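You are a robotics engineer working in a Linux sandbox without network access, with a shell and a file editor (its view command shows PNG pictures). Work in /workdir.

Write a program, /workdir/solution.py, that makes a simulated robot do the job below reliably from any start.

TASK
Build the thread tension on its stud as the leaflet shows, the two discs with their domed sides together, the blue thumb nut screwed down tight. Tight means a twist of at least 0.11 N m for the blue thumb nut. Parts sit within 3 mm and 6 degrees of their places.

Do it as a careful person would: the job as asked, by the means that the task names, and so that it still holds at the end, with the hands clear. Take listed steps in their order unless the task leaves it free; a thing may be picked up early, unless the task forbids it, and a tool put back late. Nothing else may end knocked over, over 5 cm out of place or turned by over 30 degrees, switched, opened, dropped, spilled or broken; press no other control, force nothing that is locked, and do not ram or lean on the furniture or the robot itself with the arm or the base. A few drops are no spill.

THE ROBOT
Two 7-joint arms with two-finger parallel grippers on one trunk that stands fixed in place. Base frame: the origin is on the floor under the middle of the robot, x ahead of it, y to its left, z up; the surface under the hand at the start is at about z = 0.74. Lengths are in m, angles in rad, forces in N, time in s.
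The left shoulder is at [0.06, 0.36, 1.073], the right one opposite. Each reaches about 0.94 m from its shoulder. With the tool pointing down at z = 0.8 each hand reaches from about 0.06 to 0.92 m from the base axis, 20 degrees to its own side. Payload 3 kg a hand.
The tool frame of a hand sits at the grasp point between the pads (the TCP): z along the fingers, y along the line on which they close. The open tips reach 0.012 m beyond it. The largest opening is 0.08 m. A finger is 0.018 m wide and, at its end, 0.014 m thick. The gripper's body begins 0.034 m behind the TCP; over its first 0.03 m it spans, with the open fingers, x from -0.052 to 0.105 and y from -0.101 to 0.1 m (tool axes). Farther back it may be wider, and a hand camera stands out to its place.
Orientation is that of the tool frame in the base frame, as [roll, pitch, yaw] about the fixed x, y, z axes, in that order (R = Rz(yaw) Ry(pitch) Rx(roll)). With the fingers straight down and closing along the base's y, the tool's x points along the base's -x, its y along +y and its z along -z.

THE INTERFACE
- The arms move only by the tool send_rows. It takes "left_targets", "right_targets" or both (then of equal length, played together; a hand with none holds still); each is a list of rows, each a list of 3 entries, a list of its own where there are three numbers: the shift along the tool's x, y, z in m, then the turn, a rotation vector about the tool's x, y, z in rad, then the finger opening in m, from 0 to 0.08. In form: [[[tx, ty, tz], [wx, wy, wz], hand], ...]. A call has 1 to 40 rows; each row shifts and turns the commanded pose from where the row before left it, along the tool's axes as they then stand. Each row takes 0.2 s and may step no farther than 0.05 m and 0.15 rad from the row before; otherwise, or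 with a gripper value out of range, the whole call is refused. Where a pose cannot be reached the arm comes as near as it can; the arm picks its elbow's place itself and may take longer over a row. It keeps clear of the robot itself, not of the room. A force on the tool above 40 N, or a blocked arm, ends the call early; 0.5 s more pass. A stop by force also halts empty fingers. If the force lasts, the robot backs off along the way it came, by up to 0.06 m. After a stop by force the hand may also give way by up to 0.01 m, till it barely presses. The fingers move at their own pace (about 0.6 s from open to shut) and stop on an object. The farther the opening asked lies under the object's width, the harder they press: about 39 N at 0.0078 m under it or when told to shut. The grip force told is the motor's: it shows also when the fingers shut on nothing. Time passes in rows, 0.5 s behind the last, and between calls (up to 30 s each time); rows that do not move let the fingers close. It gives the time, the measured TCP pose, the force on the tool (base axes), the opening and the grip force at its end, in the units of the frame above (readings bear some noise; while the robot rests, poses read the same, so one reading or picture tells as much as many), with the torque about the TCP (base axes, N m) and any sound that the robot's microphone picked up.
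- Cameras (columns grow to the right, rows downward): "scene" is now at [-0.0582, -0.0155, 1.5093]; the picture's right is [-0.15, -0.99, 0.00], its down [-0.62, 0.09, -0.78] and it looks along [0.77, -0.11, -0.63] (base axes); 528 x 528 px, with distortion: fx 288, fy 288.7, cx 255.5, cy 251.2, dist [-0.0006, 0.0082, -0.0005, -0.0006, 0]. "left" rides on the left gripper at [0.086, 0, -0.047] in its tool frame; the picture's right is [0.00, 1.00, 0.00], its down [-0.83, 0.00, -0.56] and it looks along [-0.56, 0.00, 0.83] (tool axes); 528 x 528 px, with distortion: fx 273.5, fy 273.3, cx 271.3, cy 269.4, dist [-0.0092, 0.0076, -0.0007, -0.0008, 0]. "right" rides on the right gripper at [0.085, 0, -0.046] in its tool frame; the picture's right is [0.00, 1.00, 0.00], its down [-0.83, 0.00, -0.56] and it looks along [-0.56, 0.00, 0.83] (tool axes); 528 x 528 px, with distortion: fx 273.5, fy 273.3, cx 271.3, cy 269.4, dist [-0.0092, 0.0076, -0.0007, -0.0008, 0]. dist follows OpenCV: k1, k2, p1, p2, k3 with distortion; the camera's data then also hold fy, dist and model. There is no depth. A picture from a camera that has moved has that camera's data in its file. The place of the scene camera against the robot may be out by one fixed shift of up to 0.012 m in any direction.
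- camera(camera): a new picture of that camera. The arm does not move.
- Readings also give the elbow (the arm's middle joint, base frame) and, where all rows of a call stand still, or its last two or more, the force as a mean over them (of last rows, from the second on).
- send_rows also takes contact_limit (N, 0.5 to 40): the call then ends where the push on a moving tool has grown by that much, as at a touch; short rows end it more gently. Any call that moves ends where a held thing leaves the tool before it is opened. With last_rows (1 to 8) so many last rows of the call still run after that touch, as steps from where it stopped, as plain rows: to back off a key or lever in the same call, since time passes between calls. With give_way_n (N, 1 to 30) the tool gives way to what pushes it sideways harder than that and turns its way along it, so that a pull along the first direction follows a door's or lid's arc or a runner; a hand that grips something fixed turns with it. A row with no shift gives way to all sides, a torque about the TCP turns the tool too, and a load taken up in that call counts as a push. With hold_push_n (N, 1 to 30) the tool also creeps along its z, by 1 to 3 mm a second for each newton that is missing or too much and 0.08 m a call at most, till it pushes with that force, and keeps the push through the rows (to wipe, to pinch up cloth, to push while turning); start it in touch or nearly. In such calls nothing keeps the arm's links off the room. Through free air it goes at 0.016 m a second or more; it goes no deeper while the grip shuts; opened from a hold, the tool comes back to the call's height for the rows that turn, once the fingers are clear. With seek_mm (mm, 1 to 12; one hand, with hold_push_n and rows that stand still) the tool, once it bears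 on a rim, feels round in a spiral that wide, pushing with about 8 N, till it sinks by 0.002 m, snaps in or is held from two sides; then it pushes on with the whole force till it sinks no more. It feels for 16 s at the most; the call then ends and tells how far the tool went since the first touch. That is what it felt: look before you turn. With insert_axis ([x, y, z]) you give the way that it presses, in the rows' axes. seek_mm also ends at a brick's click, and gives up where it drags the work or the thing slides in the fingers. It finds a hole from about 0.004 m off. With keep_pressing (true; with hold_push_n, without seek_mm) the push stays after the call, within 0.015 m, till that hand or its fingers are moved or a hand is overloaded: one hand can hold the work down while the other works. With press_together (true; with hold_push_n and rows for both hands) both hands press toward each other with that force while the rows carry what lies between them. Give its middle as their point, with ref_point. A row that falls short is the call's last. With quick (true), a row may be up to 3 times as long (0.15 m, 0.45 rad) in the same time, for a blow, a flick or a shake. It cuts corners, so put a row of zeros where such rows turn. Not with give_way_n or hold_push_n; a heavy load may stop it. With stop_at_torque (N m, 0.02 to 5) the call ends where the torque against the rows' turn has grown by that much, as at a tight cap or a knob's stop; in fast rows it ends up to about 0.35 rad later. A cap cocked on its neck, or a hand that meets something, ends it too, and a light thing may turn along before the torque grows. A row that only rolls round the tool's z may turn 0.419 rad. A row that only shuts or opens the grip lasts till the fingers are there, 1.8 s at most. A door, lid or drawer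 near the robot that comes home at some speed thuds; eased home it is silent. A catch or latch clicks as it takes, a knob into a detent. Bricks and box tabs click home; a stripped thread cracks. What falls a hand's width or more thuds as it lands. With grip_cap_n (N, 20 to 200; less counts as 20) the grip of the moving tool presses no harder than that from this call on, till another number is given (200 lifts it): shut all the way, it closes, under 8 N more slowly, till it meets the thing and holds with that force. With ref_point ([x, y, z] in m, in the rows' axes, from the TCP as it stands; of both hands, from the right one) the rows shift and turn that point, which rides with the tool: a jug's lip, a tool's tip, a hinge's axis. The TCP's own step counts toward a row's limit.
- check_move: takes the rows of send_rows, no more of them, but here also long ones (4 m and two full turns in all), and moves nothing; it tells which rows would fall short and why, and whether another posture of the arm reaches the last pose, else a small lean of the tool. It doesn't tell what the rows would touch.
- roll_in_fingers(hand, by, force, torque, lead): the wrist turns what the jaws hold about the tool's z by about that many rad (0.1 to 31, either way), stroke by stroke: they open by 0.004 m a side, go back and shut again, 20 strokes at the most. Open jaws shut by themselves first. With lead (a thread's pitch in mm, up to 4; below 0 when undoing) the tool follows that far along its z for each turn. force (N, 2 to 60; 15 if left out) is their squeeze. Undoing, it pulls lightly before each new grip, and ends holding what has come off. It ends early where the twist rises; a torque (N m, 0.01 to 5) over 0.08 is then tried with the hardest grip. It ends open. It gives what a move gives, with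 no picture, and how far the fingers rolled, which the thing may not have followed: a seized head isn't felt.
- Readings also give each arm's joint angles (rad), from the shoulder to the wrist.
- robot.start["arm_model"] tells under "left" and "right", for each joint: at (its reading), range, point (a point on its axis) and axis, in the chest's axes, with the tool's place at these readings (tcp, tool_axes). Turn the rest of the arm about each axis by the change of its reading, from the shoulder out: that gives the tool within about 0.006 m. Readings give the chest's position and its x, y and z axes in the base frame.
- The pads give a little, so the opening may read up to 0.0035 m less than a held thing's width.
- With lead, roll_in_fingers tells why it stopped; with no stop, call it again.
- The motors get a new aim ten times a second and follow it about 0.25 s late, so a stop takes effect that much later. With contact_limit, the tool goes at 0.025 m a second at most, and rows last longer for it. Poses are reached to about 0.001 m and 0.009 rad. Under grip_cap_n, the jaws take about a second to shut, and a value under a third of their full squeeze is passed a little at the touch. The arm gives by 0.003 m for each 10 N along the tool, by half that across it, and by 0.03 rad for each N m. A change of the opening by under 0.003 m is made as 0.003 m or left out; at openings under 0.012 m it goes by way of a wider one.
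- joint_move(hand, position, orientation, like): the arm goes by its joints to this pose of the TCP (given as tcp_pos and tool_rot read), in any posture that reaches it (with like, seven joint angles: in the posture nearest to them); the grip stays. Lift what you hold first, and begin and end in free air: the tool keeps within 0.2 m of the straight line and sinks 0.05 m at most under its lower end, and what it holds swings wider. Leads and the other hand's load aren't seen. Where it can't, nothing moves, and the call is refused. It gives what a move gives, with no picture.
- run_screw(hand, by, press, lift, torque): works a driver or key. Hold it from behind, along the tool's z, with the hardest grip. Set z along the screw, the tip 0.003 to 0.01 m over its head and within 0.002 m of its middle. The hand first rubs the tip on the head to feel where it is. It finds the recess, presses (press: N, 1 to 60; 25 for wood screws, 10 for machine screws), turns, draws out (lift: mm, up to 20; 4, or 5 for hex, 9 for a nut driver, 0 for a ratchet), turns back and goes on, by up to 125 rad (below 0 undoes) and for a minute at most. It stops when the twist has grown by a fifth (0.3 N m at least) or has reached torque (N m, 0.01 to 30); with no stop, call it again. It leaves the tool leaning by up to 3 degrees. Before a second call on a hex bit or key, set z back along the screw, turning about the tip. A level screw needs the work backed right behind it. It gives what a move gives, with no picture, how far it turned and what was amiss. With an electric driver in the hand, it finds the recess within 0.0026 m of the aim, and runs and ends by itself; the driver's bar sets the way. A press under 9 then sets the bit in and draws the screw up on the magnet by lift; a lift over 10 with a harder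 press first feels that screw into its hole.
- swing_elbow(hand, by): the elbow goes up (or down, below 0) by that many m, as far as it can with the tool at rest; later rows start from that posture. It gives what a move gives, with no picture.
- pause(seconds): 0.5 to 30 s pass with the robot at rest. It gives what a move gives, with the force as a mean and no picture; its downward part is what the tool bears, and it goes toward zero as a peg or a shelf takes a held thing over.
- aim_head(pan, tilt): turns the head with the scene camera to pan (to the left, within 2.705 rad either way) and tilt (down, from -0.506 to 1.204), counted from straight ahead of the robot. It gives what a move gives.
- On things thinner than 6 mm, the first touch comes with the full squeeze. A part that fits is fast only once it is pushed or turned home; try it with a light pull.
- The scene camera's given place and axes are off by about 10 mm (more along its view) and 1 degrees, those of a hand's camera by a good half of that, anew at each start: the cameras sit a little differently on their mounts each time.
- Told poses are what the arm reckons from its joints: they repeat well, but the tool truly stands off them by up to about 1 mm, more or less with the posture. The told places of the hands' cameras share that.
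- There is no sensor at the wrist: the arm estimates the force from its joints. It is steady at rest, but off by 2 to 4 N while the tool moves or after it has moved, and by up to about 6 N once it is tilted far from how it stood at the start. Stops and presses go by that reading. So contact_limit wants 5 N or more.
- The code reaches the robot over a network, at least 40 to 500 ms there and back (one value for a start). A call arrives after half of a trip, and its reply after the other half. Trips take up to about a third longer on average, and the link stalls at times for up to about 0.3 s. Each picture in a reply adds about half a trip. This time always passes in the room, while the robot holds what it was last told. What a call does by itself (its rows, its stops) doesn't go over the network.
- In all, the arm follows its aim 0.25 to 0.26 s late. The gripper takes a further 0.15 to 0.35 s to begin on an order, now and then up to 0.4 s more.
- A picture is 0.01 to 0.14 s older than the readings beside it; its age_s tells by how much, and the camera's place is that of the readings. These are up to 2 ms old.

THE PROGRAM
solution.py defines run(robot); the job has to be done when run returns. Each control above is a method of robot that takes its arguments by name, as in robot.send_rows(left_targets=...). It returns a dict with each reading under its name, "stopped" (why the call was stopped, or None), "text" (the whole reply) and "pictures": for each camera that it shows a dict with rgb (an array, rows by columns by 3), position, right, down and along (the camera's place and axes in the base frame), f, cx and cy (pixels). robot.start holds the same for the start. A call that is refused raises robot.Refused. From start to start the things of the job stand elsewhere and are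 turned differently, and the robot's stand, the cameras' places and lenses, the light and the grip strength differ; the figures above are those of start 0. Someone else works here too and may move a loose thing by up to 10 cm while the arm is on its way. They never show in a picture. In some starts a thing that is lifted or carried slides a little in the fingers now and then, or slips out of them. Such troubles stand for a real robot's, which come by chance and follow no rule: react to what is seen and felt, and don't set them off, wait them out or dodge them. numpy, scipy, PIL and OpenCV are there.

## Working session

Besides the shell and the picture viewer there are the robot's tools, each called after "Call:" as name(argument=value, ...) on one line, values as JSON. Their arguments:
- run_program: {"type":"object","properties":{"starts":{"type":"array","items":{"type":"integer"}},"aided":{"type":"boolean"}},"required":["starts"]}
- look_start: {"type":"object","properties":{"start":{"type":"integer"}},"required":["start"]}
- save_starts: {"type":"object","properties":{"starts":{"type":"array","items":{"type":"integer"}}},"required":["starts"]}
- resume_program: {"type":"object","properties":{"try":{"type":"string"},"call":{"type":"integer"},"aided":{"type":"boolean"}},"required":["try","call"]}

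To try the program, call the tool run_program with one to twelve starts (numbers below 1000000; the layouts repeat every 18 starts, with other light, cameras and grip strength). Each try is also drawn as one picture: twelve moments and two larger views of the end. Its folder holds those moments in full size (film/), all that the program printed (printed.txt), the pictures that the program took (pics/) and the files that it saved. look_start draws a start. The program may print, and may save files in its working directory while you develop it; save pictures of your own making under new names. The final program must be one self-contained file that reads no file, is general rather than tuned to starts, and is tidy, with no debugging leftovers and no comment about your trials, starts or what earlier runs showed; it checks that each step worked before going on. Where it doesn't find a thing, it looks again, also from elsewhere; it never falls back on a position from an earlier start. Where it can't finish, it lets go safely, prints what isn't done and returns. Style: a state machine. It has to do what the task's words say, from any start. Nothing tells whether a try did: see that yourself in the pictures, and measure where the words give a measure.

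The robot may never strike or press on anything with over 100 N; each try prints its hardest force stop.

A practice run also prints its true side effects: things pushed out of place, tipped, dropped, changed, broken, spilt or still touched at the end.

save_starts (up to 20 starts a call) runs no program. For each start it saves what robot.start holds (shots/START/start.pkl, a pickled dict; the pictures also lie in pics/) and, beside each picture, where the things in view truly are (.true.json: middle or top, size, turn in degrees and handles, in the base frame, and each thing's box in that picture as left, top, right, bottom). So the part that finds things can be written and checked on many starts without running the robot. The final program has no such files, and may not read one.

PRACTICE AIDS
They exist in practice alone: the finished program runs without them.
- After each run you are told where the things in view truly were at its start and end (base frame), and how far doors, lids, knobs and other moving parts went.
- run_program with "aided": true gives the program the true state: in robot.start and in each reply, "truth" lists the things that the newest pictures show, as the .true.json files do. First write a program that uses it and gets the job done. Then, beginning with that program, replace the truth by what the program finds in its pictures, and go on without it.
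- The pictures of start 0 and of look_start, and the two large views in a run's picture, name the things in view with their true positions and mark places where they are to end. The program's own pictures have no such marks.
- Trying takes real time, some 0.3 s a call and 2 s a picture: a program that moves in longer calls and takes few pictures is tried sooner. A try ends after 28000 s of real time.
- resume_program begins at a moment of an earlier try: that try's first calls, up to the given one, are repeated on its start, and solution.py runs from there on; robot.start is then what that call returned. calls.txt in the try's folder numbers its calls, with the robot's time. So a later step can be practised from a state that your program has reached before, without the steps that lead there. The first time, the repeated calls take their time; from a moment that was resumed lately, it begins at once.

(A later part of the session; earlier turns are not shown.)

```bash
cd /workdir; cat dev/p2_finding.py
```

```text
# ---------------------------------------------------------------- finding things

def annulus(inner, outer):
    reach = int(outer / MAP_CELL) + 1
    radius = MAP_CELL * np.hypot(*np.mgrid[-reach:reach + 1, -reach:reach + 1])
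    return ((radius >= inner) & (radius <= outer)).astype(np.float32)


def mean_over(image, kernel):
    return cv2.filter2D(image, -1, kernel / kernel.sum(), borderType=cv2.BORDER_CONSTANT)


def widened(mask, distance):
    return cv2.distanceTransform((~mask).astype(np.uint8), cv2.DIST_L2, 5) * MAP_CELL <= distance


def narrowed(mask, distance):
    return ~widened(~mask, distance)


def peaks(score, least, most=4):
    """The cells of the best separate peaks of a map."""
    cells = np.argwhere((score >= least) & (score == ndimage.maximum_filter(score, 21)))
    return sorted(map(tuple, cells), key=lambda cell: -score[cell])[:most]


def posed(points, pose):
    """Points of the base, counted from the foot of its stud, at pose = (place, yaw)."""
    return points @ turn("z", pose[3]).T + pose[:3]


def find_base(view):
    """Pose of the base in one picture and how sure that is."""
    steel, seen = view.from_above("steel", PLATE_Z), view.from_above("seen", PLATE_Z)
    along, across = MAP_CELL * np.mgrid[-48:49, -48:49]
    yaws, scores = np.arange(-np.pi / 2, np.pi / 2, np.pi / 12), []
    for yaw in yaws:
        beyond = np.maximum(np.abs(along * np.cos(yaw) + across * np.sin(yaw)) - 0.03,
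                            np.abs(across * np.cos(yaw) - along * np.sin(yaw)) - 0.048)
        inside, around = (beyond < -0.002).astype(np.float32), (np.abs(beyond - 0.01) < 0.004).astype(np.float32)
        scores.append(mean_over(steel, inside) - mean_over(steel + 1 - seen, around))
    best, found = np.max(scores, 0), [(None, 0.0)]
    for cell in peaks(best, 0.3):
        guess = np.r_[map_place(cell), PLATE_Z, yaws[np.argmax([score[cell] for score in scores])]]
        plate = Outline(view, lambda x: view.pixels(posed(PLATE, x)), hidden=view.hand_mask)
        pose, support = fit([plate], guess, [0.01, 0.01, 1e-4, 0.3])
        found.append((pose, support[0] * best[cell]))
    return max(found, key=lambda entry: entry[1])


def hull_of(cells):
    mask = np.zeros(MAP_SHAPE, np.uint8)
    if len(cells[0]):
        cv2.fillConvexPoly(mask, cv2.convexHull(np.stack(cells[::-1], 1).astype(np.int32)), 1)
    return mask > 0


def find_stud(view, base, bare_from, hidden):
    """The base's pose and the stud's tip in a close picture, and how sure that is. It is bare above bare_from."""
    def outline(points):
        return Outline(view, lambda x: view.pixels(posed(points @ rotvec([x[4], x[5], 0]).T, x)), hidden=hidden)
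    outlines = [outline(PLATE), outline(rings(((STUD[0][0], bare_from - PLATE_Z),) + STUD[1:], 20))]
    expected = np.r_[base[:2], PLATE_Z, base[3], 0, 0]
    starts = [expected] + [slide(outlines, expected + [0, 0, 0, yaw, 0, 0], np.eye(6)[:2], 25)[0]
                           for yaw in (0, -0.08, 0.08)]
    x, support = max((fit(outlines, expected, [0.01, 0.01, 0.002, 0.1, 0.008, 0.008], start) for start in starts),
                     key=lambda found: 3 * found[1][0] + found[1][1])
    return x[:4], posed(rotvec([x[4], x[5], 0]) @ UP * STUD_LENGTH, x), support[0]


def shadow_on_map(view, points, z):
    """The cells at height z that a body fills or hides."""
    return hull_of(map_cell([view.along_sight(point, z) for point in points]))


def base_on_map(view, base, z):
    return shadow_on_map(view, posed(np.vstack([BASE, rings(STUD, 8)]), base), z)


def table_top(view, z):
    """The cells at height z that lie over the table, as far as the picture shows it."""
    return widened(hull_of(np.nonzero(narrowed(view.from_above("table", z) > 0.5, 0.012))), 0.002)


def large_things(view, base, z):
    """Cells taken by something large that is neither table, board nor base: the leaflet above all."""
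    other = view.from_above("seen", z) - view.from_above("table", z) - view.from_above("wood", z)
    other = (mean_over(other, annulus(0, 0.004)) > 0.5) & ~widened(base_on_map(view, base, z), 0.004)
    other = narrowed(widened(ndimage.binary_fill_holes(other), 0.006), 0.006)
    return widened(narrowed(other, 0.03), 0.03)


def sightings(view, part, base):
    """Places clear of the base where something of the part's colour and size lies, each with its score."""
    z = PEG_Z + 0.005
    colour, taken = view.from_above(part.colour, z), base_on_map(view, base, z)
    ground = np.minimum(view.from_above("table", z) + view.from_above("wood", z), 1 - colour)
    ground = np.where(taken | (view.from_above("seen", z) < 1), np.float32(0.5), ground)
    clear = part.radius + part.height / 2 + 0.002
    ring = annulus(clear, clear + 0.006)
    bearing = np.arctan2(*(np.indices(ring.shape) - len(ring) // 2)) // (np.pi / 4) % 8
    around = np.sort([mean_over(ground, ring * (bearing == k)) for k in range(8)], axis=0)
    score = mean_over(colour, annulus(0.25 * part.radius, 0.8 * part.radius)) * around[:4].mean(0)
    score -= 0.2 * (1 - mean_over(colour, annulus(0, part.radius)))
    if part is SPRING:      # grey wire has no colour of its own: the rims of other parts look like it
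        for other in (FELT, DOME_UP, BRASS, STOP, NUT):
            score[widened(mean_over(view.from_above(other.colour, z), annulus(0, 0.75 * other.radius)) > 0.7, 0.02)] = 0
    score[taken | large_things(view, base, z) | ~table_top(view, z)] = 0
    return [(view.along_sight(np.r_[map_place(cell), z], PEG_Z + part.height / 2), score[cell])
            for cell in peaks(score, 0.2)]


def part_outlines(view, part, guess, pose_of=lambda x: x):
    """A part's silhouette and the rings on the side that shows. pose_of gives its pose from the parameters."""
    def outline(profile, lines):
        points = rings(profile)
        return Outline(view, lambda x: view.pixels(part.placed(points, pose_of(x))), lines, view.hand_mask)
    facing = facing_of(view, pose_of(guess))
    creases = part.upper if facing > 0.25 else part.lower if facing < -0.25 else ()
    return [outline(part.profile, silhouette)] + [outline([crease], closed_line) for crease in creases]


def facing_of(view, pose):
    """From 1 where the camera sees a part from straight above it to -1 from straight below."""
    return unit(pose[3:6]) @ unit(view.camera()[1] - pose[:3])


def sample(view, image, pixels):
    """The values of an image at those of the pixels that are in view."""
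    u, v = pixels.round().astype(int).T
    inside = (u >= 0) & (u < view.size) & (v >= 0) & (v < view.size)
    u, v = u[inside], v[inside]
    return image[v, u][~view.hand_mask[v, u]]


def face_pixels(view, part, pose):
    """Pixels well inside a part's silhouette, clear of its hole."""
    pixels = view.pixels(part.placed(rings(part.profile), pose))
    rim = pixels[silhouette(pixels)[:, 0]]
    middle = rim.mean(0)
    return np.vstack([middle + (rim - middle) * share for share in (0.5, 0.6, 0.7, 0.8)])


def colour_match(view, part, pose):
    shares = sample(view, view.colours[part.colour], face_pixels(view, part, pose))
    return min(1, 1.5 * shares.mean()) if len(shares) > 20 else 0.0


def search(view, part, guess, span):
    """The guess, shifted sideways by up to span to where it suits the edges best, and how well it does."""
    reach = span * view.focal[0] / np.linalg.norm(guess[:3] - view.camera()[1])
    across = np.c_[view.camera()[0].T[:2], np.zeros((2, 3))]
    pose, score = slide(part_outlines(view, part, guess), guess, across, int(reach) + 1)
    return pose, score * colour_match(view, part, pose)


def sightings_by_shape(view, part, base):
    """Places on and around the base where the part's outline shows, each with its score."""
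    grid = [[x, y, 0 if abs(x) < 0.03 and abs(y) < 0.048 else TABLE_Z - PLATE_Z]
            for x in np.linspace(-0.06, 0.06, 6) for y in np.linspace(-0.084, 0.084, 8)]
    found = [search(view, part, part.lying(place, place[2]), 0.013) for place in posed(np.array(grid), base)]
    return [(pose[:3], score) for pose, score in sorted(found, key=lambda entry: -entry[1])[:4] if score > 0.4]


def fit_part(view, part, guess, spread, pose_of=lambda x: x):
    x, support = fit(part_outlines(view, part, guess, pose_of), guess, spread, reaches=(3, 2, 1.5, 1.5))
    return np.r_[x[:3], unit(x[3:])], support[0]


def locate(view, part, guess, span):
    """The pose of a part whose height and lean are known, within span of the guess, and how sure that is."""
    place = view.along_sight(search(view, part, guess, span)[0][:3], guess[2])
    pose, support = fit_part(view, part, np.r_[place, guess[3:]], [0.01, 0.01, 0.0005] + [1e-4] * 3)
    return pose, support * colour_match(view, part, pose)


def find_in_hand(view, part, before):
    """The held part's pose in tool axes, and how sure that is. It may have slid or tipped since it stood at before."""
    pose, support = fit_part(view, part, before, [0.0004, 0.0003, 0.0004, 0.02, 0.005, 0.02], view.pose_from_tool)
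    if support > 0.8:
        return pose, support
    guesses = [np.r_[before[:3] + [x, 0, z], turn("y", lean) @ before[3:]] for x in (-0.003, 0, 0.003)
               for z in np.arange(-0.006, 0.0065, 0.002) for lean in (-0.25, 0, 0.25)]
    slid = [fit_part(view, part, guess, [0.002, 0.0003, 0.002, 0.15, 0.01, 0.15], view.pose_from_tool)
            for guess in guesses]
    return max([(pose, support)] + [(pose, support - 0.12) for pose, support in slid], key=lambda entry: entry[1])


def crossing(views, points):
    """Where the sight lines to these points, one from each view, come nearest to each other."""
    places = [view.camera()[1] for view in views]
    squares = [np.eye(3) - np.outer(*[unit(point[:3] - place)] * 2) for point, place in zip(points, places)]
    return np.linalg.solve(sum(squares), sum(square @ place for square, place in zip(squares, places)))


def fit_to_both(views, part, start, spread):
    """A pose fitted to two views, of which the first may be a little off, and how sure that is."""
    start = np.r_[start, 0, 0]
    first = part_outlines(views[0], part, start, lambda x: x[:6] + np.r_[x[6:], 0, 0, 0, 0])
    second = part_outlines(views[1], part, start)
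    x, support = fit(first + second, start, list(spread) + [0.0007] * 2)
    pose, colour = np.r_[x[:3], unit(x[3:6])], np.mean([colour_match(view, part, x[:6]) for view in views])
    edges = np.mean([0.8 * shares[0] + 0.2 * shares.mean() for shares in np.split(support, [len(first)])])
    return pose, colour * edges * np.exp(-(np.linalg.norm(x[6:]) / 0.006) ** 2)


def level_poses(views, part, place):
    """How well the part suits two views if it lies level, either way up, on each thing that could bear it."""
    for z in np.add(LEVELS, part.height / 2):
        for axis in (UP, -UP)[:1 + part.sided]:
            seen, _ = search(views[0], part, np.r_[views[0].along_sight(place[:3], z), axis], 0.012)
            start = np.r_[views[0].along_sight(seen[:3], z), axis]
            pose, sureness = fit_to_both(views, part, start, [0.004, 0.004] + [1e-5] * 4)
            yield np.r_[pose[:2], z, axis], sureness


def leaning_poses(views, part, place):
    """The same for the likeliest poses at any height and lean."""
    axes = [turn("yz", [lean, bearing]) @ UP for lean in np.arange(0, np.pi if part in (SPRING, NUT) else 1.3, 0.3)
            for bearing in np.linspace(0, 2 * np.pi, max(1, int(14 * np.sin(lean) ** 0.5)), endpoint=False)]
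    found = [search(views[0], part, np.r_[views[0].along_sight(place[:3], z), axis], 0.012)
             for z in (0.75, 0.765, 0.785) for axis in axes]
    for guess, _ in sorted(found, key=lambda entry: -entry[1])[:12]:
        middle = crossing(views, [guess, search(views[1], part, guess, 0.012)[0]])
        if TABLE_Z - 0.003 < middle[2] < TIP_Z + 0.015:
            yield fit_to_both(views, part, np.r_[middle, guess[3:]], [0.004] * 3 + [0.2] * 3)


def hole_rise(view, part, pose):
    """How far a tension disc's hole seems to stand above its rim: some 2 mm more on the domed side than on the back."""
    def light(radius, rise):
        where = view.pixels(DOME_UP.placed(rings([(radius, DOME_UP.upper[0][1] + rise)]), disc)).astype(np.float32)
        return cv2.remap(view.shades[..., 0], where[None], None, cv2.INTER_LINEAR)
    axis = pose[3:] * np.sign(facing_of(view, pose))
    disc = np.r_[part.on_axis(pose, part.girth) + axis * (DOME_UP.height / 2 - DOME_UP.girth), axis]
    disc, _ = search(view, DOME_UP, disc, 0.003)
    disc, _ = fit(part_outlines(view, DOME_UP, disc)[:1], disc, [0.003, 0.003, 0.001] + [1e-4] * 3, reaches=(3, 2, 1.5))
    return max(np.arange(-0.002, 0.0046, 0.0001),
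               key=lambda rise: np.sqrt(abs(light(0.0048, rise) - light(0.0032, rise))).mean())


def shows_other_side(views, part, pose, least_rise):
    """Whether the part is a disc that lies the other way up than its pose says."""
    if part.colour != "steel":
        return False
    dome_on_top = sum((hole_rise(view, part, pose) - least_rise) * facing_of(view, pose) for view in views) > 0
    return dome_on_top != (part is DOME_UP)


def measure(views, part, place):
    """The pose of a loose part near a place, from two close views, and how sure that is."""
    found = list(level_poses(views, part, place))
    if max(sureness for _, sureness in found) < 0.85:
        found += [(pose, sureness - 0.08) for pose, sureness in leaning_poses(views, part, place)]
    pose, sureness = max(found, key=lambda entry: entry[1])
    return flipped(pose) if shows_other_side(views, part, pose, -0.0002) else pose, sureness
```

```bash
cd /workdir; cat dev/p3_arm.py dev/p4_room.py
```

```text
# ---------------------------------------------------------------- the arms

class Arm:
    """One arm with its hand camera. place and axes follow the commanded pose of the tool."""

    def __init__(self, robot, side):
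        self.robot, self.side, self.reply = robot, side, robot.start
        self.outward = 1 if side == "left" else -1
        self.shoulder = np.array([0.06, 0.36 * self.outward, 1.073])
        self.take_told_pose()
        self.opening = 0.08
        picture = robot.start["pictures"][side]
        told = View(picture)
        self.mount = self.axes.T @ told.told_axes, self.axes.T @ (told.told_place - self.place)
        self.fix, self.fix_support = calibrate_on_pads(View(picture, mount=self.mount, opening=self.width))

    def read(self, name):
        return np.array(self.reply[f"{self.side}_{name}"], float)

    def take_told_pose(self):
        self.place, self.axes = self.read("tcp_pos"), turn("xyz", self.read("tool_rot"))

    @property
    def width(self):
        return float(self.read("width"))

    @property
    def stance(self):
        """The place of the TCP with the hand's yaw and pitch."""
        return np.r_[self.place, np.arctan2(-self.axes[0, 1], self.axes[1, 1]), pitch_to_level(self.axes[2])]

    def on_own_side(self, stance):
        return np.multiply(stance, [1, self.outward, 1, 1, 1])

    def strain(self, stance):
        """How far a stance lies beyond the arm's reach; below 0 within it."""
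        tool_z = hand_axes(*stance[3:])[:, 2]
        wrist = stance[:3] - 0.21 * tool_z - self.shoulder
        along = wrist @ tool_z
        return np.hypot(along, np.linalg.norm(wrist - along * tool_z) - 0.088) - 0.712

    def look(self):
        """A new picture. Its camera data give the tool's pose more steadily than the readings do."""
        view = View(self.robot.camera(camera=self.side)["pictures"][self.side], self.fix, self.mount, self.width)
        self.place, self.axes = view.tcp, view.tool_axes
        return view

    def send(self, rows, **limits):
        """Plays the rows; true if they ran to their end and the tool is where it was sent."""
        for first in range(0, len(rows), 40):
            self.reply = self.robot.send_rows(**{f"{self.side}_targets": rows[first:first + 40]}, **limits)
            if self.reply["stopped"]:
                break
        if self.reply["stopped"] or np.linalg.norm(self.read("tcp_pos") - self.place) > 0.005:
            self.take_told_pose()
            return False
        return True

    def rows_to(self, place, axes=None, stride=0.04, swing=0.14):
        """Rows along a straight line to a pose; place and axes then stand at its end."""
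        twist = np.zeros(3) if axes is None else Rotation.from_matrix(self.axes.T @ axes).as_rotvec()
        count = int(max(np.linalg.norm(place - self.place) / stride, np.linalg.norm(twist) / swing)) + 1
        start, rows = self.place, []
        for k in range(1, count + 1):
            shift = np.round(self.axes.T @ (start + (place - start) * k / count - self.place), 4)
            rows.append([shift.tolist(), (twist / count).tolist(), self.opening])
            self.place, self.axes = self.place + self.axes @ shift, self.axes @ rotvec(twist / count)
        return rows

    def row_to_open(self, opening):
        self.opening = float(opening)
        return [[[0, 0, 0], [0, 0, 0], self.opening]]

    def move(self, place, axes=None, stride=0.03):
        return self.send(self.rows_to(place, axes, stride))

    def feel(self, place, axes=None, touch=8):
        """Moves slowly, and stops where the hand touches something."""
        return self.send(self.rows_to(place, axes, stride=0.004, swing=0.04), contact_limit=touch)

    def grip(self, opening, **limits):
        return self.send(self.row_to_open(opening), **limits)

    def roll(self, by, torque):
        """Screws what is between the fingers down by one stroke; true if the twist rose to the torque."""
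        self.reply = self.robot.roll_in_fingers(hand=self.side, by=by, force=15, torque=torque, lead=1000 * PITCH)
        self.take_told_pose()
        return "torque asked for" in (self.reply["stopped"] or "")


# ---------------------------------------------------------------- room for the hands

def face(x_from, x_to, y_from, y_to, z, gap=0.008):
    """Points that cover a rectangle across the tool's z."""
    x, y = (np.linspace(low, high, int((high - low) / gap) + 2) for low, high in ((x_from, x_to), (y_from, y_to)))
    return np.array([[a, b, z] for a in x for b in y])


TIPS = 0.0123                   # from the TCP to the finger tips
FINGER_POINTS = np.vstack([face(-0.009, 0.009, 0, thickness, z, 0.005)
                           for thickness, z in ((0.014, TIPS), (0.014, 0.003), (0.016, -0.007), (0.027, -0.02))])
HAND_POINTS = np.vstack([face(-0.022, 0.022, -0.101, 0.101, -0.034), face(-0.032, 0.032, -0.101, 0.101, -0.07, 0.02),
                         face(0, 0.106, -0.014, 0.014, -0.045), face(-0.053, 0, -0.018, 0.018, -0.043)]
                        + [face(-0.055, 0.055, -0.055, 0.055, z, 0.03) for z in (-0.1, -0.2)])
CARRY_Z = TABLE_Z + 0.06        # of the TCP: the fingers pass over the boards and what is on them
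LOOK_Z = TIP_Z + 0.032


def signed_distance(mask):
    if not mask.any():
        return np.ones(MAP_SHAPE)
    return MAP_CELL * (ndimage.distance_transform_edt(~mask) - ndimage.distance_transform_edt(mask))


def hand_points(stance, opening):
    """Points of the gripper's body and of its fingers in the base frame."""
    axes = hand_axes(*stance[3:])
    return [points @ axes.T + stance[:3] for points in (HAND_POINTS, both_fingers(FINGER_POINTS, opening))]


class Room:
    """What stands on the table: the base with its stack, tall things (the leaflet), the boards and small things."""

    def __init__(self, base):
        self.base, self.stack_top = base, PLATE_Z
        self.tall, self.bare, self.flat, self.pegs = (np.zeros(MAP_SHAPE, bool) for _ in range(4))
        self.to_tall = self.to_boards = self.to_things = None

    def learn_ground(self, views, without=None):
        """Notes where these pictures show bare table or board. The body given as without counts as absent."""
        seen, bare, flat = (np.zeros(MAP_SHAPE, bool) for _ in range(3))
        for view in views:
            seen |= view.from_above("seen", TABLE_Z) == 1
            bare |= mean_over(view.from_above("table", TABLE_Z), annulus(0, 0.003)) > 0.5
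            flat |= mean_over(view.from_above("wood", BOARD_Z), annulus(0, 0.003)) > 0.5
            if without is not None:
                bare |= widened(shadow_on_map(view, without, TABLE_Z), 0.003)
                flat |= widened(shadow_on_map(view, without, BOARD_Z), 0.003)
                seen &= widened(hull_of(map_cell(without)), 0.06)
        self.bare, self.flat = np.where(seen, bare, self.bare), np.where(seen, bare | flat, self.flat)
        self.to_boards = signed_distance(~self.bare)
        self.to_things = signed_distance(~widened(self.flat, 0.002) | self.pegs)

    def learn_peg(self, place):
        """An empty peg has the colour of its board, so it is known only by the part that was on it."""
        self.pegs |= hull_of(map_cell(rings([(0.008, 0)]) + place[:3]))

    def learn_tall_things(self, views):
        self.tall &= ~self.bare
        for view in views:
            patches, count = ndimage.label(large_things(view, self.base, TABLE_Z))
            for cells in (np.nonzero(patches == k + 1) for k in range(count)):
                if len(cells[0]) * MAP_CELL ** 2 > 0.01:
                    self.tall |= hull_of(cells)
        self.to_tall = signed_distance(self.tall) - 0.008

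    def around_base(self, points):
        """For each block of the base and each point: how far beside the block it is, how far above, how far below."""
        blocks = np.array([     # middle, half sizes, corner radius, bottom, top
            (0, 0, 0.03, 0.048, 0.012, PLATE_Z - 0.008, PLATE_Z),           # plate
            (0, 0, 0.023, 0.036, 0, 0, PLATE_Z),                            # body
            (0, 0, 0.012, 0.059, 0, 0, TABLE_Z + 0.005),                    # lugs
            (0.021, -0.03, 0.005, 0.005, 0.005, PLATE_Z, PLATE_Z + 0.011),  # thread guide, at one end or the other
            (-0.021, 0.03, 0.005, 0.005, 0.005, PLATE_Z, PLATE_Z + 0.011),
            (0, 0, 0.017, 0.017, 0.017, 0, min(self.stack_top, PLATE_Z + 0.017)),   # washers and discs on the stud
            (0, 0, 0.01, 0.01, 0.01, 0, self.stack_top),                    # spring
            (0, 0, 0.005, 0.005, 0.005, 0, TIP_Z)])[:, None]                # stud
        local = ((points - self.base[:3]) @ turn("z", self.base[3]))[:, :2]
        beyond = np.abs(local - blocks[..., :2]) - blocks[..., 2:4] + blocks[..., 4:5]
        beside = np.linalg.norm(np.maximum(beyond, 0), axis=2) + np.minimum(beyond.max(2), 0) - blocks[..., 4]
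        return np.stack([beside, points[:, 2] - blocks[..., 6], blocks[..., 5] - points[:, 2]])

    def around_all(self, points):
        """The same for the table, the boards and the small things as well."""
        cells, z, far = map_cell(points), points[:, 2], np.ones(len(points))
        ground = np.array([[-far, self.to_boards[cells], self.to_things[cells]],
                           [z - TABLE_Z, z - BOARD_Z, z - PEG_Z - SPRING.height], [-far] * 3])
        return np.concatenate([self.around_base(points), ground], axis=1)

    def gap_to_base(self, points):
        return self.around_base(points).max(0).min(0)

    def gap_to_tall(self, stance):
        return self.to_tall[map_cell(hand_points(stance, 0)[0])].min()

    def crowding(self, stance, opening):
        """A cost that is nil where the hand is well clear of everything, and grows fast as it comes too near."""
        depths = [[0.01 - self.gap_to_tall(stance)]]
        for points, margins in zip(hand_points(stance, opening), ((0.01, 0.01, 0.01), (0.004, 0, 0.004))):
            depths.append((np.reshape(margins, (3, 1, 1)) - self.around_all(points)).min(0).max(1))
        return (np.concatenate(depths).clip(0) ** 2).sum() / 0.004

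    def safe_height(self, stance, opening):
        """The least height, from that of the stance up, at which the hand and its load pass over everything low."""
        beside, above, _ = self.around_all(np.vstack(hand_points(stance, opening) + hand_points(stance, 0)[1:]))
        return max(CARRY_Z, stance[2] + max(0, 0.007 - above[beside < 0.016].min()))

    def route(self, start, end, opening, stride):
        """Stances that lead from start to end: round tall things, and over low ones."""
        def line(one, other):
            count = max(np.linalg.norm(other[:3] - one[:3]) / stride, np.linalg.norm(other[3:] - one[3:]) / 0.13)
            return np.linspace(one, other, int(count) + 2)
        way = line(start, end)
        gaps = [self.gap_to_tall(stance) for stance in way]
        if min(gaps) < min(gaps[0], gaps[-1], 0.007) - 0.002:
            corners = [np.r_[min(start[0], end[0]) - 0.1, stance[1:]] for stance in (start, end)]
            way = np.vstack([line(start, corners[0]), line(*corners), line(corners[1], end)])
        heights = [self.safe_height(stance, opening) for stance in way]
        way[:, 2] = np.maximum(heights, ndimage.maximum_filter1d(np.minimum(heights, LOOK_Z), 3))
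        return np.vstack([way, end])

    def free_spot(self, arms):
        """A bare place on the table that these arms reach, near the base."""
        places = map_points(TABLE_Z)[::5, ::5].reshape(-1, 3)
        from_base = np.linalg.norm(places[:, :2] - self.base[:2], axis=1)
        merit = np.minimum(self.to_boards[map_cell(places)], 0.07) - 0.02 * from_base
        merit += np.minimum(self.to_tall[map_cell(places)] - 0.14, 0) + np.minimum(from_base - 0.14, 0)
        for arm in arms:
            merit += 2 * np.minimum(0.75 - np.linalg.norm(places[:, :2] - arm.shoulder[:2], axis=1), 0)
        return places[merit.argmax()]


# ---------------------------------------------------------------- choosing stances

YAWS = np.radians(np.arange(-127.5, 128, 7.5))
PITCHES = np.radians([-45, -35, -24, -12, 0, 12, 24])    # beyond these the gripper or its camera meets the table
HOLD = 0.006                    # from the TCP to the girth of a part in the fingers


def discomfort(room, arm, stance, opening):
    """The cost of a stance for its nearness to things and to the arm's limits."""
    return room.crowding(stance, opening) + max(0, arm.strain(stance) + 0.006) ** 2 / 0.004 + 0.002 * abs(stance[3])


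def stance_to_look(room, arm, place, earlier):
    """A stance from which the hand's camera has a free sight of a place, other than that of the earlier views."""
    def stance_for(yaw, pitch):
        tool_z = hand_axes(yaw, pitch)[:, 2]
        return np.r_[place + tool_z * (LOOK_Z - place[2]) / tool_z[2], yaw, pitch]

    def cost(stance):
        camera = stance[:3] + hand_axes(*stance[3:]) @ arm.mount[1]
        sight = np.minimum(room.gap_to_base(np.linspace(place, camera, 30)[:12]), 0.02).mean()
        novelty = min([0.5] + [angle_between(camera - place, view.camera()[1] - place) for view in earlier])
        return discomfort(room, arm, stance, arm.opening) + 0.04 * stance[4] - sight - 0.03 * novelty
    return min((stance_for(yaw, pitch) for yaw in YAWS for pitch in PITCHES[PITCHES >= 0]), key=cost)


def stance_to_grasp(room, arm, part, pose, shunned):
    """A stance in which the fingers stand on either side of a part's girth, square to its axis."""
    axis = pose[3:] if pose[5] > -0.6 else -pose[3:]
    underside = part.placed(rings(part.profile), pose)[:, 2].min()
    floor = max([TABLE_Z] + [level for level in (BOARD_Z, PLATE_Z) if level < underside + 0.004])

    def option(yaw, pitch, shift):
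        axes = hand_axes(yaw, pitch)
        place = part.on_axis(pose, part.girth) - axes @ [shift, 0, HOLD]
        kept_back = max(0, floor - place[2] - (FINGER_POINTS @ axes[2]).min()) / np.cos(pitch)
        stance = np.r_[place - axes[:, 2] * kept_back - UP * min(kept_back, 0.0006), yaw, pitch]
        levelling = pitch_to_level(axis @ axes)
        return stance, (discomfort(room, arm, stance, arm.opening)
                        + 0.15 * (axis @ axes[:, 1]) ** 2 + 0.5 * abs(shift)
                        + 8 * max(0, HOLD + kept_back + 0.0018 - TIPS)
                        + 0.015 * abs(levelling) + 0.08 * abs(levelling - np.clip(levelling, PITCHES[0], PITCHES[-1]))
                        + 0.03 * sum(abs(np.sin(yaw - other)) < 0.3 for other in shunned))
    return min((option(yaw, pitch, shift) for yaw in YAWS for pitch in PITCHES for shift in (0, -0.004, 0.004)),
               key=lambda entry: entry[1])[0]


def stance_to_place(room, arm, point, place, pitch):
    """A stance of this pitch that brings a point of the tool to a place."""
    return min((np.r_[place - hand_axes(yaw, pitch) @ point, yaw, pitch] for yaw in YAWS),
               key=lambda stance: discomfort(room, arm, stance, arm.width))


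def stroke_at(room, place):
    """The yaws between which an upright hand can turn to and fro at this place."""
    yaws = np.arange(-1.6, 1.61, 0.05)
    gaps = np.array([room.gap_to_tall(np.r_[place, yaw, 0]) for yaw in yaws])
    best = np.argmax(np.minimum(gaps, 0.02) - 0.002 * np.abs(yaws))
    spans, _ = ndimage.label((gaps > min(0, gaps[best] - 0.012)) & (np.abs(yaws - yaws[best]) < 0.99))
    free = yaws[spans == spans[best]]
    return max(free[-1], yaws[best] + 0.25), min(free[0], yaws[best] - 0.25)
```

```bash
cd /workdir; cat dev/p5_job.py; cat dev/tail_dev.py
```

```text
# ---------------------------------------------------------------- the job

VANTAGES = ((0.55, 0.21, 1.08, 0, 0), (0.46, 0.34, 1.06, 0, 0), (0.64, 0.16, 1.05, 0, 0), (0.42, 0.16, 1.0, 0, 0))
PARKED = (0.38, 0.48, 1.0, 0, 0)
BEFORE_MEETING = (0.46, 0.2, 0.98, -np.pi / 4, 0)
GRIP_N = 30
HOVER = 0.005                   # from the stud's tip up to the part while it is aligned
NUDGES = 0.001 * np.array([(0.2, 0), (0.8, 0), (-0.4, 0), (0.5, 0.6), (0.5, -0.6), (1.4, 0), (-1, 0), (0, 1), (0, -1)])
TIGHT = 0.2                     # N m; the task asks for 0.11 at least
MOST_SURVEYS, MOST_ATTEMPTS = 8, 30     # for one part


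class State(Enum):
    SURVEY = auto()
    INSPECT = auto()
    CHOOSE = auto()
    MEASURE = auto()
    GRASP = auto()
    CHECK_HOLD = auto()
    TURN_OVER = auto()
    LAY_DOWN = auto()
    CARRY = auto()
    ALIGN = auto()
    THREAD = auto()
    SCREW = auto()
    WITHDRAW = auto()
    DONE = auto()


class Job:
    """The state machine. Each state is the method of its name, and returns the next one."""

    def __init__(self, robot):
        self.robot = robot
        self.arms = [Arm(robot, side) for side in ("left", "right")]
        self.arm = self.arms[0]     # the one at work
        self.room = None
        self.built = 0              # how many parts of the leaflet's order are in place
        self.survey_views = []
        self.emptied = []           # places in those pictures that parts have since been taken from
        self.target = None          # where the wanted part is thought to lie; once it is measured, its pose
        self.held = None            # its pose in tool axes while it is in the hand
        self.held_squarely = False
        self.looks = self.misses = 0        # over the stud
        self.tight = False
        self.begin_part()

    def begin_part(self):
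        self.leads = []             # places where it may lie, each with a score
        self.ruled_out = []
        self.shunned = []           # yaws at which a grasp has failed
        self.stud_views = []
        self.surveys = self.attempts = 0

    def run(self):
        state = State.SURVEY
        while state is not State.DONE:
            try:
                state = getattr(self, state.name.lower())()
            except self.robot.Refused as refusal:
                state = self.after_refusal(state, refusal)

    # ---- helpers

    @property
    def part(self):
        return LEAFLET_ORDER[self.built]

    @property
    def other_arm(self):
        return self.arms[self.arm is self.arms[0]]

    @property
    def open_width(self):
        return 2 * self.part.radius + 0.011

    def holding(self):
        return abs(self.arm.width - 2 * self.part.radius + 0.0015) < (0.006 if self.part is SPRING else 0.003)

    def on_peg(self, pose):
        return pose[5] ** 2 > 0.95 and abs(pose[2] - self.part.height / 2 - PEG_Z) < 0.004

    def travel(self, arm, stance):
        stride = 0.035 if self.held is None else 0.02
        way = self.room.route(arm.stance, stance, max(arm.width, arm.opening), stride) if self.room else [stance]
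        return arm.send([row for step in way for row in arm.rows_to(step[:3], hand_axes(*step[3:]))])

    def park(self, arm):
        if np.linalg.norm(arm.stance - arm.on_own_side(PARKED)) > 0.05:
            self.travel(arm, arm.on_own_side(PARKED))

    def take_arm_for(self, place):
        """Sets the arm to work that reaches both this place and the stud, or else the one nearer to the place."""
        def rank(arm):
            here, there = (arm.strain(np.r_[where, 0, 0]) for where in (place, at_height(self.room.base, TIP_Z)))
            return max(here, there) - 0.03 * (arm is self.arm) if max(here, there) < 0 else 1 + here
        self.arm = min(self.arms, key=rank)
        self.park(self.other_arm)

    def look_at(self, place, earlier=()):
        self.travel(self.arm, stance_to_look(self.room, self.arm, place[:3], earlier))
        return self.arm.look()

    def note_sightings(self, views):
        found = [sighting for view in views for sighting in sightings(view, self.part, self.room.base)]
        self.leads += found
        return [place for place, _ in found]

    def out_of_attempts(self):
        self.attempts += 1
        if self.attempts > MOST_ATTEMPTS:
            print(f"Cannot get the {self.part.name} into its place.")
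        return self.attempts > MOST_ATTEMPTS

    def let_go(self):
        self.arm.grip(self.open_width)
        self.held = None

    def after_loss(self):
        print(f"The {self.part.name} has left the fingers; looking for it.")
        self.let_go()
        self.leads, self.ruled_out, self.stud_views = [], [], []
        return State.SURVEY

    def after_refusal(self, state, refusal):
        print("The robot refused a call:", refusal)
        for arm in self.arms:
            arm.take_told_pose()
        if self.held is not None and state not in (State.LAY_DOWN, State.WITHDRAW):
            return State.LAY_DOWN
        return State.DONE if state is State.WITHDRAW else State.WITHDRAW

    # ---- states

    def survey(self):
        """Both hands look over the table, each time from somewhere else."""
        if self.surveys == MOST_SURVEYS:
            print(f"Cannot find the {self.part.name if self.room else 'stud'}.")
            return State.WITHDRAW
        vantage, self.surveys = VANTAGES[self.surveys % len(VANTAGES)], self.surveys + 1
        self.survey_views, self.leads, self.ruled_out, self.emptied = [], [], [], []
        for arm in (self.arm, self.other_arm):
            self.travel(arm, arm.on_own_side(vantage))
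            arm.grip(0.08)
            view = arm.look()
            if arm.fix_support < 0.6:
                arm.fix, arm.fix_support = calibrate_on_pads(view)
                view.fix = arm.fix
            self.survey_views.append(view)
        if self.room is None:
            base, sureness = max(map(find_base, self.survey_views), key=lambda found: found[1])
            if sureness < 0.5:
                return State.SURVEY
            self.room = Room(base)
        self.room.learn_ground(self.survey_views)
        self.room.learn_tall_things(self.survey_views)
        self.note_sightings(self.survey_views)
        self.take_arm_for(at_height(self.room.base, TIP_Z))
        return State.INSPECT

    def inspect(self):
        """Looks at the stud from close by: does the part sit on it where the leaflet shows it, or lie near it?"""
        part, room = self.part, self.room
        view = self.look_at(at_height(room.base, room.stack_top), self.stud_views)
        top = room.stack_top + part.height
        stack = rings(((DOME_UP.radius, PLATE_Z), (DOME_UP.radius, min(top, PLATE_Z + 0.017)), (NUT.radius, top)))
        hidden = view.hand_mask | view.covered_by([stack + at_height(room.base, 0)], 3)
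        base, _, sureness = find_stud(view, room.base, min(top, TIP_Z - 0.002), hidden)
        if sureness > 0.6:
            room.base = np.r_[base[:2], PLATE_Z, base[3]]
        pose, sureness = locate(view, part, part.lying(base, room.stack_top + base[2] - PLATE_Z), 0.006)
        off = apart(pose, base) if sureness > 0.35 else np.inf
        if part is NUT and off < 0.007 and not (self.tight and off < 0.0025):
            return State.SCREW
        if off > 0.0025:
            if self.attempts or self.surveys > 1:
                self.stud_views.append(view)
                self.note_sightings([view])
                self.leads += [(place, score / 2) for place, score in sightings_by_shape(view, part, room.base)]
            return State.CHOOSE
        print(f"The {part.name} is in place.")
        self.built, room.stack_top = self.built + 1, top
        if part is NUT:
            return State.WITHDRAW
        self.begin_part()
        self.note_sightings(self.survey_views)
        return State.CHOOSE

    def choose(self):
        """Takes the likeliest place of the wanted part that has not been looked at yet."""
        leads = [(place, score) for place, score in self.leads
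                 if all(apart(place, other) > 0.022 for other in self.ruled_out + self.emptied)]
        if not leads:
            return State.SURVEY
        self.target, self.shunned = max(leads, key=lambda lead: lead[1])[0], []
        return State.MEASURE

    def measure(self):
        """Looks at that place from two sides, and measures how the part lies there."""
        if self.out_of_attempts():
            return State.WITHDRAW
        part, lead = self.part, self.target[:3]
        self.take_arm_for(lead)
        self.arm.opening = self.open_width
        views = [self.look_at(lead)]
        near = [place for place in self.note_sightings(views) if apart(place, lead) < 0.035]
        place = min(near, key=lambda place: apart(place, lead), default=lead)
        views.append(self.look_at(place, views))
        pose, sureness = measure(views, part, place)
        other_disc = part.colour == "steel" and pose[5] < 0 and self.on_peg(pose) and self.surveys < 3
        if sureness < 0.45 or other_disc or self.room.gap_to_base(pose[None, :3])[0] < -0.001:
            self.ruled_out.append(lead)
            return State.CHOOSE
        self.room.learn_ground(views, without=part.placed(rings(part.profile, 12), pose))
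        self.emptied.append(lead)
        self.target = pose
        return State.GRASP

    def grasp(self):
        """Sets the open fingers round the part, looks once more, shuts them and lifts."""
        part, arm, pose = self.part, self.arm, self.target
        stance = stance_to_grasp(self.room, arm, part, pose, self.shunned)
        tool_z = hand_axes(*stance[3:])[:, 2]
        way_out = tool_z / tool_z[2] * max(0.025, CARRY_Z - stance[2])
        self.shunned.append(stance[3])
        self.travel(arm, stance + np.r_[way_out, 0, 0])
        arm.feel(stance[:3], touch=6)
        if np.linalg.norm(arm.place - stance[:3]) > 0.003:
            arm.move(arm.place + way_out, stride=0.01)
            return State.MEASURE

        seen, sureness = locate(arm.look(), part, pose, 0.004)
        if sureness > 0.5:      # the base may hide the part from here
            pose, stance = seen, stance + np.r_[seen[:2] - pose[:2], 0, 0, 0]
        if apart(stance, arm.place) > 0.0007:
            arm.feel(at_height(stance, arm.place[2]))
        arm.grip(0, grip_cap_n=GRIP_N)
        if not self.holding():
            self.let_go()
            arm.move(arm.place + way_out, stride=0.01)
            return State.MEASURE
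        self.held = np.r_[(pose[:3] - arm.place) @ arm.axes, pose[3:] @ arm.axes] * [1, 0, 1, 1, 0, 1]
        self.held_squarely = abs(pose[5]) > np.cos(0.4 if part is SPRING else 0.1)
        self.emptied.append(pose)
        if self.on_peg(pose):
            self.room.learn_peg(pose)
            way_out = UP * way_out[2]
        arm.move(arm.place + way_out, stride=0.008)
        return State.CHECK_HOLD

    def check_hold(self):
        """Looks at what is in the fingers, and decides whether it can go on the stud as it is held."""
        part, arm = self.part, self.arm
        if not self.holding():
            return self.after_loss()
        view = arm.look()
        self.held, _ = find_in_hand(view, part, self.held)
        if shows_other_side([view], part, view.pose_from_tool(self.held), 0.0011):
            self.held, self.held_squarely = flipped(self.held), False
        if abs(pitch_to_level(self.held[3:])) > 2.3:
            return State.TURN_OVER
        reaches_stud = arm.strain(np.r_[self.room.base[:2], TIP_Z, 0, 0]) < 0.003
        return State.CARRY if self.held_squarely and reaches_stud else State.LAY_DOWN

    def turn_over(self):
        """Passes a part that is upside down to the other hand, face to face, which turns it over."""
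        giver, taker = self.arm, self.other_arm
        meeting = np.multiply(BEFORE_MEETING[:3], [1, 0, 1])
        girth = self.part.on_axis(self.held, self.part.girth)
        for arm in (giver, taker):
            self.travel(arm, arm.on_own_side(BEFORE_MEETING))
        taker.grip(self.open_width)
        for arm, point, pitch in ((giver, girth, pitch_to_level(-self.held[3:])), (taker, [0, 0, 0.05], 0)):
            axes = turn("x", -arm.outward * np.pi / 2) @ hand_axes(BEFORE_MEETING[3], pitch)
            if self.holding():
                arm.send(arm.rows_to(arm.place, axes) + arm.rows_to(meeting - axes @ point, stride=0.02))
        if self.holding() and taker.feel(meeting - taker.axes[:, 2] * HOLD):
            taker.grip(0, grip_cap_n=GRIP_N)
            if abs(taker.width - giver.width) < 0.004:
                giver.grip(self.open_width)
                self.arm, self.held = taker, np.r_[0, 0, HOLD + self.part.girth - self.part.height / 2, -UP]
            else:
                taker.grip(self.open_width)
        for arm in (self.other_arm, self.arm):
            stance = arm.on_own_side(BEFORE_MEETING)
            arm.move(arm.place - arm.axes[:, 2] * 0.03, stride=0.008)
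            arm.move(stance[:3], stride=0.02)
            arm.move(stance[:3], hand_axes(*stance[3:]))
        self.park(self.other_arm)
        return State.LAY_DOWN

    def lay_down(self):
        """Stands the held part on the bare table, as upright as the hand can, where either hand can take it afresh."""
        part, arm = self.part, self.arm
        pitch = np.clip(pitch_to_level(self.held[3:]), PITCHES[0], PITCHES[-1])
        lowest = (np.vstack([FINGER_POINTS, part.placed(rings(part.profile), self.held)]) @ hand_axes(0, pitch)[2]).min()
        spot = self.room.free_spot(self.arms)
        stance = stance_to_place(self.room, arm, np.zeros(3), spot + UP * (0.0005 - lowest), pitch)
        if self.holding():
            self.travel(arm, np.r_[stance[:2], CARRY_Z, stance[3:]])
        if not self.holding():
            return self.after_loss()
        arm.feel(at_height(arm.place, stance[2]), touch=6)
        self.let_go()
        self.target, self.shunned = part.lying(arm.place, TABLE_Z), []
        return State.MEASURE

    def carry(self):
        """Takes the held part over the stud, level."""
        underside = self.part.on_axis(self.held, 0)
        pitch = pitch_to_level(self.held[3:])
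        stance = stance_to_place(self.room, self.arm, underside, at_height(self.room.base, self.release_z), pitch)
        self.travel(self.arm, stance + np.r_[UP * (TIP_Z + 0.022 - self.release_z), 0, 0])
        self.looks = self.misses = 0
        return State.ALIGN

    @property
    def release_z(self):
        """How low the part's underside is taken on the stud; the gripper's body keeps the hand from going lower."""
        return max(TIP_Z - 0.025, self.room.stack_top + (0.002 if self.part is NUT else 0.005))

    def align(self):
        """Measures the part's hole and the stud's tip in one picture, and brings the one over the other."""
        part, arm, room = self.part, self.arm, self.room
        if not self.holding():
            return self.after_loss()
        view = arm.look()
        self.looks += 1
        self.held, _ = find_in_hand(view, part, self.held)
        pose, pitch = view.pose_from_tool(self.held), pitch_to_level(self.held[3:])
        if abs(pitch - arm.stance[4]) > 0.3 or apart(pose, room.base) > 0.015:
            return State.LAY_DOWN
        hidden = view.hand_mask | view.covered_by([part.placed(rings(part.profile), pose)], 3)
        _, tip, _ = find_stud(view, room.base, room.stack_top, hidden)
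        aim = tip + hand_axes(arm.stance[3]) @ np.r_[NUDGES[self.misses], -HOVER]
        miss = aim - part.on_axis(pose, 0)
        leaning = abs(pitch - arm.stance[4]) > 0.05
        if np.linalg.norm(miss[:2]) < 0.0004 and abs(miss[2]) < 0.002 and not leaning or self.looks > 4:
            return State.THREAD
        axes = hand_axes(arm.stance[3], pitch if leaning else arm.stance[4])
        arm.feel(aim - axes @ part.on_axis(self.held, 0), axes)
        return State.ALIGN

    def thread(self):
        """Lowers the part onto the stud and lets it slide home; where it meets the tip, backs off for a new try."""
        part, arm = self.part, self.arm
        below_tcp = arm.axes[2] @ part.on_axis(self.held, 0)
        arm.feel(at_height(arm.place, self.release_z - below_tcp))
        if self.holding() and TIP_Z - arm.place[2] - below_tcp < (0.0025 if part is NUT else 0.006):
            arm.move(at_height(arm.place, TIP_Z + HOVER - below_tcp))
            self.looks, self.misses = 0, self.misses + 1
            return State.ALIGN if self.misses < len(NUDGES) else State.LAY_DOWN
        self.let_go()
        self.stud_views = []
        return State.INSPECT

    def screw(self):
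        """Turns the nut down, in strokes that keep the hand clear of the leaflet, till it is tight twice running."""
        if self.out_of_attempts():
            return State.WITHDRAW
        arm, room = self.arm, self.room
        place = at_height(room.base, room.stack_top + NUT.girth + 0.009)
        first, last = stroke_at(room, place)
        arm.opening = self.open_width
        self.travel(arm, np.r_[place[:2], LOOK_Z, first, 0])
        if not arm.feel(place):
            return State.INSPECT
        turned, tight_strokes = 0.0, 0
        while tight_strokes < 2 and turned < 9 * 2 * np.pi:
            arm.send(arm.row_to_open(self.open_width) + arm.rows_to(place, hand_axes(first), swing=0.4), grip_cap_n=200)
            tight_strokes = tight_strokes + 1 if arm.roll(first - last, TIGHT) else 0
            turned += first - last
        self.tight, self.stud_views = tight_strokes == 2, []
        return State.INSPECT

    def withdraw(self):
        """Takes both hands clear and tells what is left undone."""
        if self.built < len(LEAFLET_ORDER):
            print("Not done:", "; ".join(part.name for part in LEAFLET_ORDER[self.built:]))
        self.park(self.arm)
        self.park(self.other_arm)
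        return State.DONE


def run(robot):
    Job(robot).run()


# ================= development tail
import pickle as _pk, time as _tm
np.set_printoptions(precision=4, suppress=True, linewidth=200)
_L = {'views': [], 'truth': {}, 't': 0, 'n': 0}
def _mm(v): return '[' + ' '.join(f'{x*1e3:.1f}' for x in v[:3]) + ''.join(f' {x:.2f}' for x in v[3:]) + ']'
class _Robot:
    def __init__(s, r): s._r = r; s.start = r.start; s.Refused = r.Refused; s.n = 0
    def __getattr__(s, k):
        f = getattr(s._r, k)
        def g(**kw):
            r = f(**kw); s.n += 1; _L['n'] = s.n; _L['t'] = r.get('time', _L['t'])
            if r.get('stopped') or r.get('sound'):
                h = 'left' if 'left_targets' in kw or kw.get('hand') == 'left' else 'right'
                print(f"    #{s.n} t{_L['t']} STOP {(r['stopped'] or '').split(';')[0][:150]} | {r.get('sound','')} z={r.get(h+'_tcp_pos')} w={r.get(h+'_width')}")
            for t in r.get('truth', []) or []:
                if k == 'camera': _L.setdefault('now', []).append(t)
            return r
        return g
_look = Arm.look
def look(s):
    _L['now'] = []; v = _look(s); j = _L['job']
    _L['views'].append(dict(state=_L['state'], built=j.built, h=s.side, n=_L['n'], fix=s.fix, mount=s.mount, w=v.opening, truth=_L['now'], held=j.held, base=j.room and j.room.base, target=j.target,
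        pic=dict(rgb=cv2.imencode('.png', v.rgb)[1], position=v.told_place, right=v.told_axes[:, 0], down=v.told_axes[:, 1], along=v.told_axes[:, 2], f=v.focal[0], fy=v.focal[1], cx=v.centre[0], cy=v.centre[1], dist=v.dist)))
    tr = [(t['centre'], t['tilt']) for t in _L['now'] if j.built < 7 and t['name'][:4] == j.part.name[:4]]
    print(f"  view{len(_L['views'])-1} #{_L['n']} {s.side} {_mm(s.stance)} w{v.opening} truth{tr}")
    return v
Arm.look = look
_send = Arm.send
def send(s, rows, **k):
    want = s.place.copy(); ok = _send(s, rows, **k)
    if not ok and not s.reply['stopped']: print('    SHORT', s.side, _mm(want), _mm(s.stance), s.read('joint angles'))
    return ok
Arm.send = send
def _wrap(name, fmt):
    f = globals()[name]
    def g(*a, **k):
        t = _tm.process_time(); r = f(*a, **k); print('     ', name, fmt(r), f'({_tm.process_time()-t:.1f}s)'); return r
    globals()[name] = g
for _n in ('locate', 'find_in_hand', 'measure'): _wrap(_n, lambda r: f'{_mm(r[0])} {r[1]:.2f}')
for _n in ('sightings', 'sightings_by_shape'): _wrap(_n, lambda r: ' '.join(f'{_mm(p)}{s:.2f}' for p, s in r))
for _n in ('stance_to_grasp', 'stance_to_place'): _wrap(_n, _mm)
_wrap('find_stud', lambda r: f'{_mm(r[0])} {_mm(r[1])} {r[2]:.2f}')
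_wrap('hole_rise', lambda r: f'{r*1e3:.1f}')
_wrap('stroke_at', lambda r: f'{r[0]:.2f} {r[1]:.2f}')
_wrap('calibrate_on_pads', lambda r: f'{r[0]} {r[1]:.2f}')
#HOOK
for _s in State:
    if _s is not State.DONE:
        def _mk(_s, f):
            def g(s):
                _L['job'] = s; _L['state'] = _s.name; _L.setdefault('seq', []).append(_s.name)
                print(f"{_s.name} t{_L['t']} #{_L.get('n')} built{s.built}", '' if s.target is None else _mm(s.target), '' if s.held is None else _mm(s.held)); return f(s)
            return g
        setattr(Job, _s.name.lower(), _mk(_s, getattr(Job, _s.name.lower())))
_run = run
def run(robot):
    import io, contextlib, traceback
    buf = io.StringIO()
    try:
        with contextlib.redirect_stdout(buf): _run(_Robot(robot))
    finally:
        open('log.txt', 'w').write(buf.getvalue())
        for k in range(0, len(_L['views']), 80): _pk.dump(_L['views'][k:k+80], open(f'views{k//80}.pkl', 'wb'))
        print('\n'.join(l for l in buf.getvalue().splitlines() if l[:3] in ('The', 'Not', 'Can') and 'is in place' not in l), 'built', _L['job'].built,
              ' '.join(f"{n[:4]}{_L['seq'].count(n)}" for n in ('SURVEY', 'MEASURE', 'GRASP', 'LAY_DOWN', 'TURN_OVER', 'THREAD', 'SCREW')))
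```

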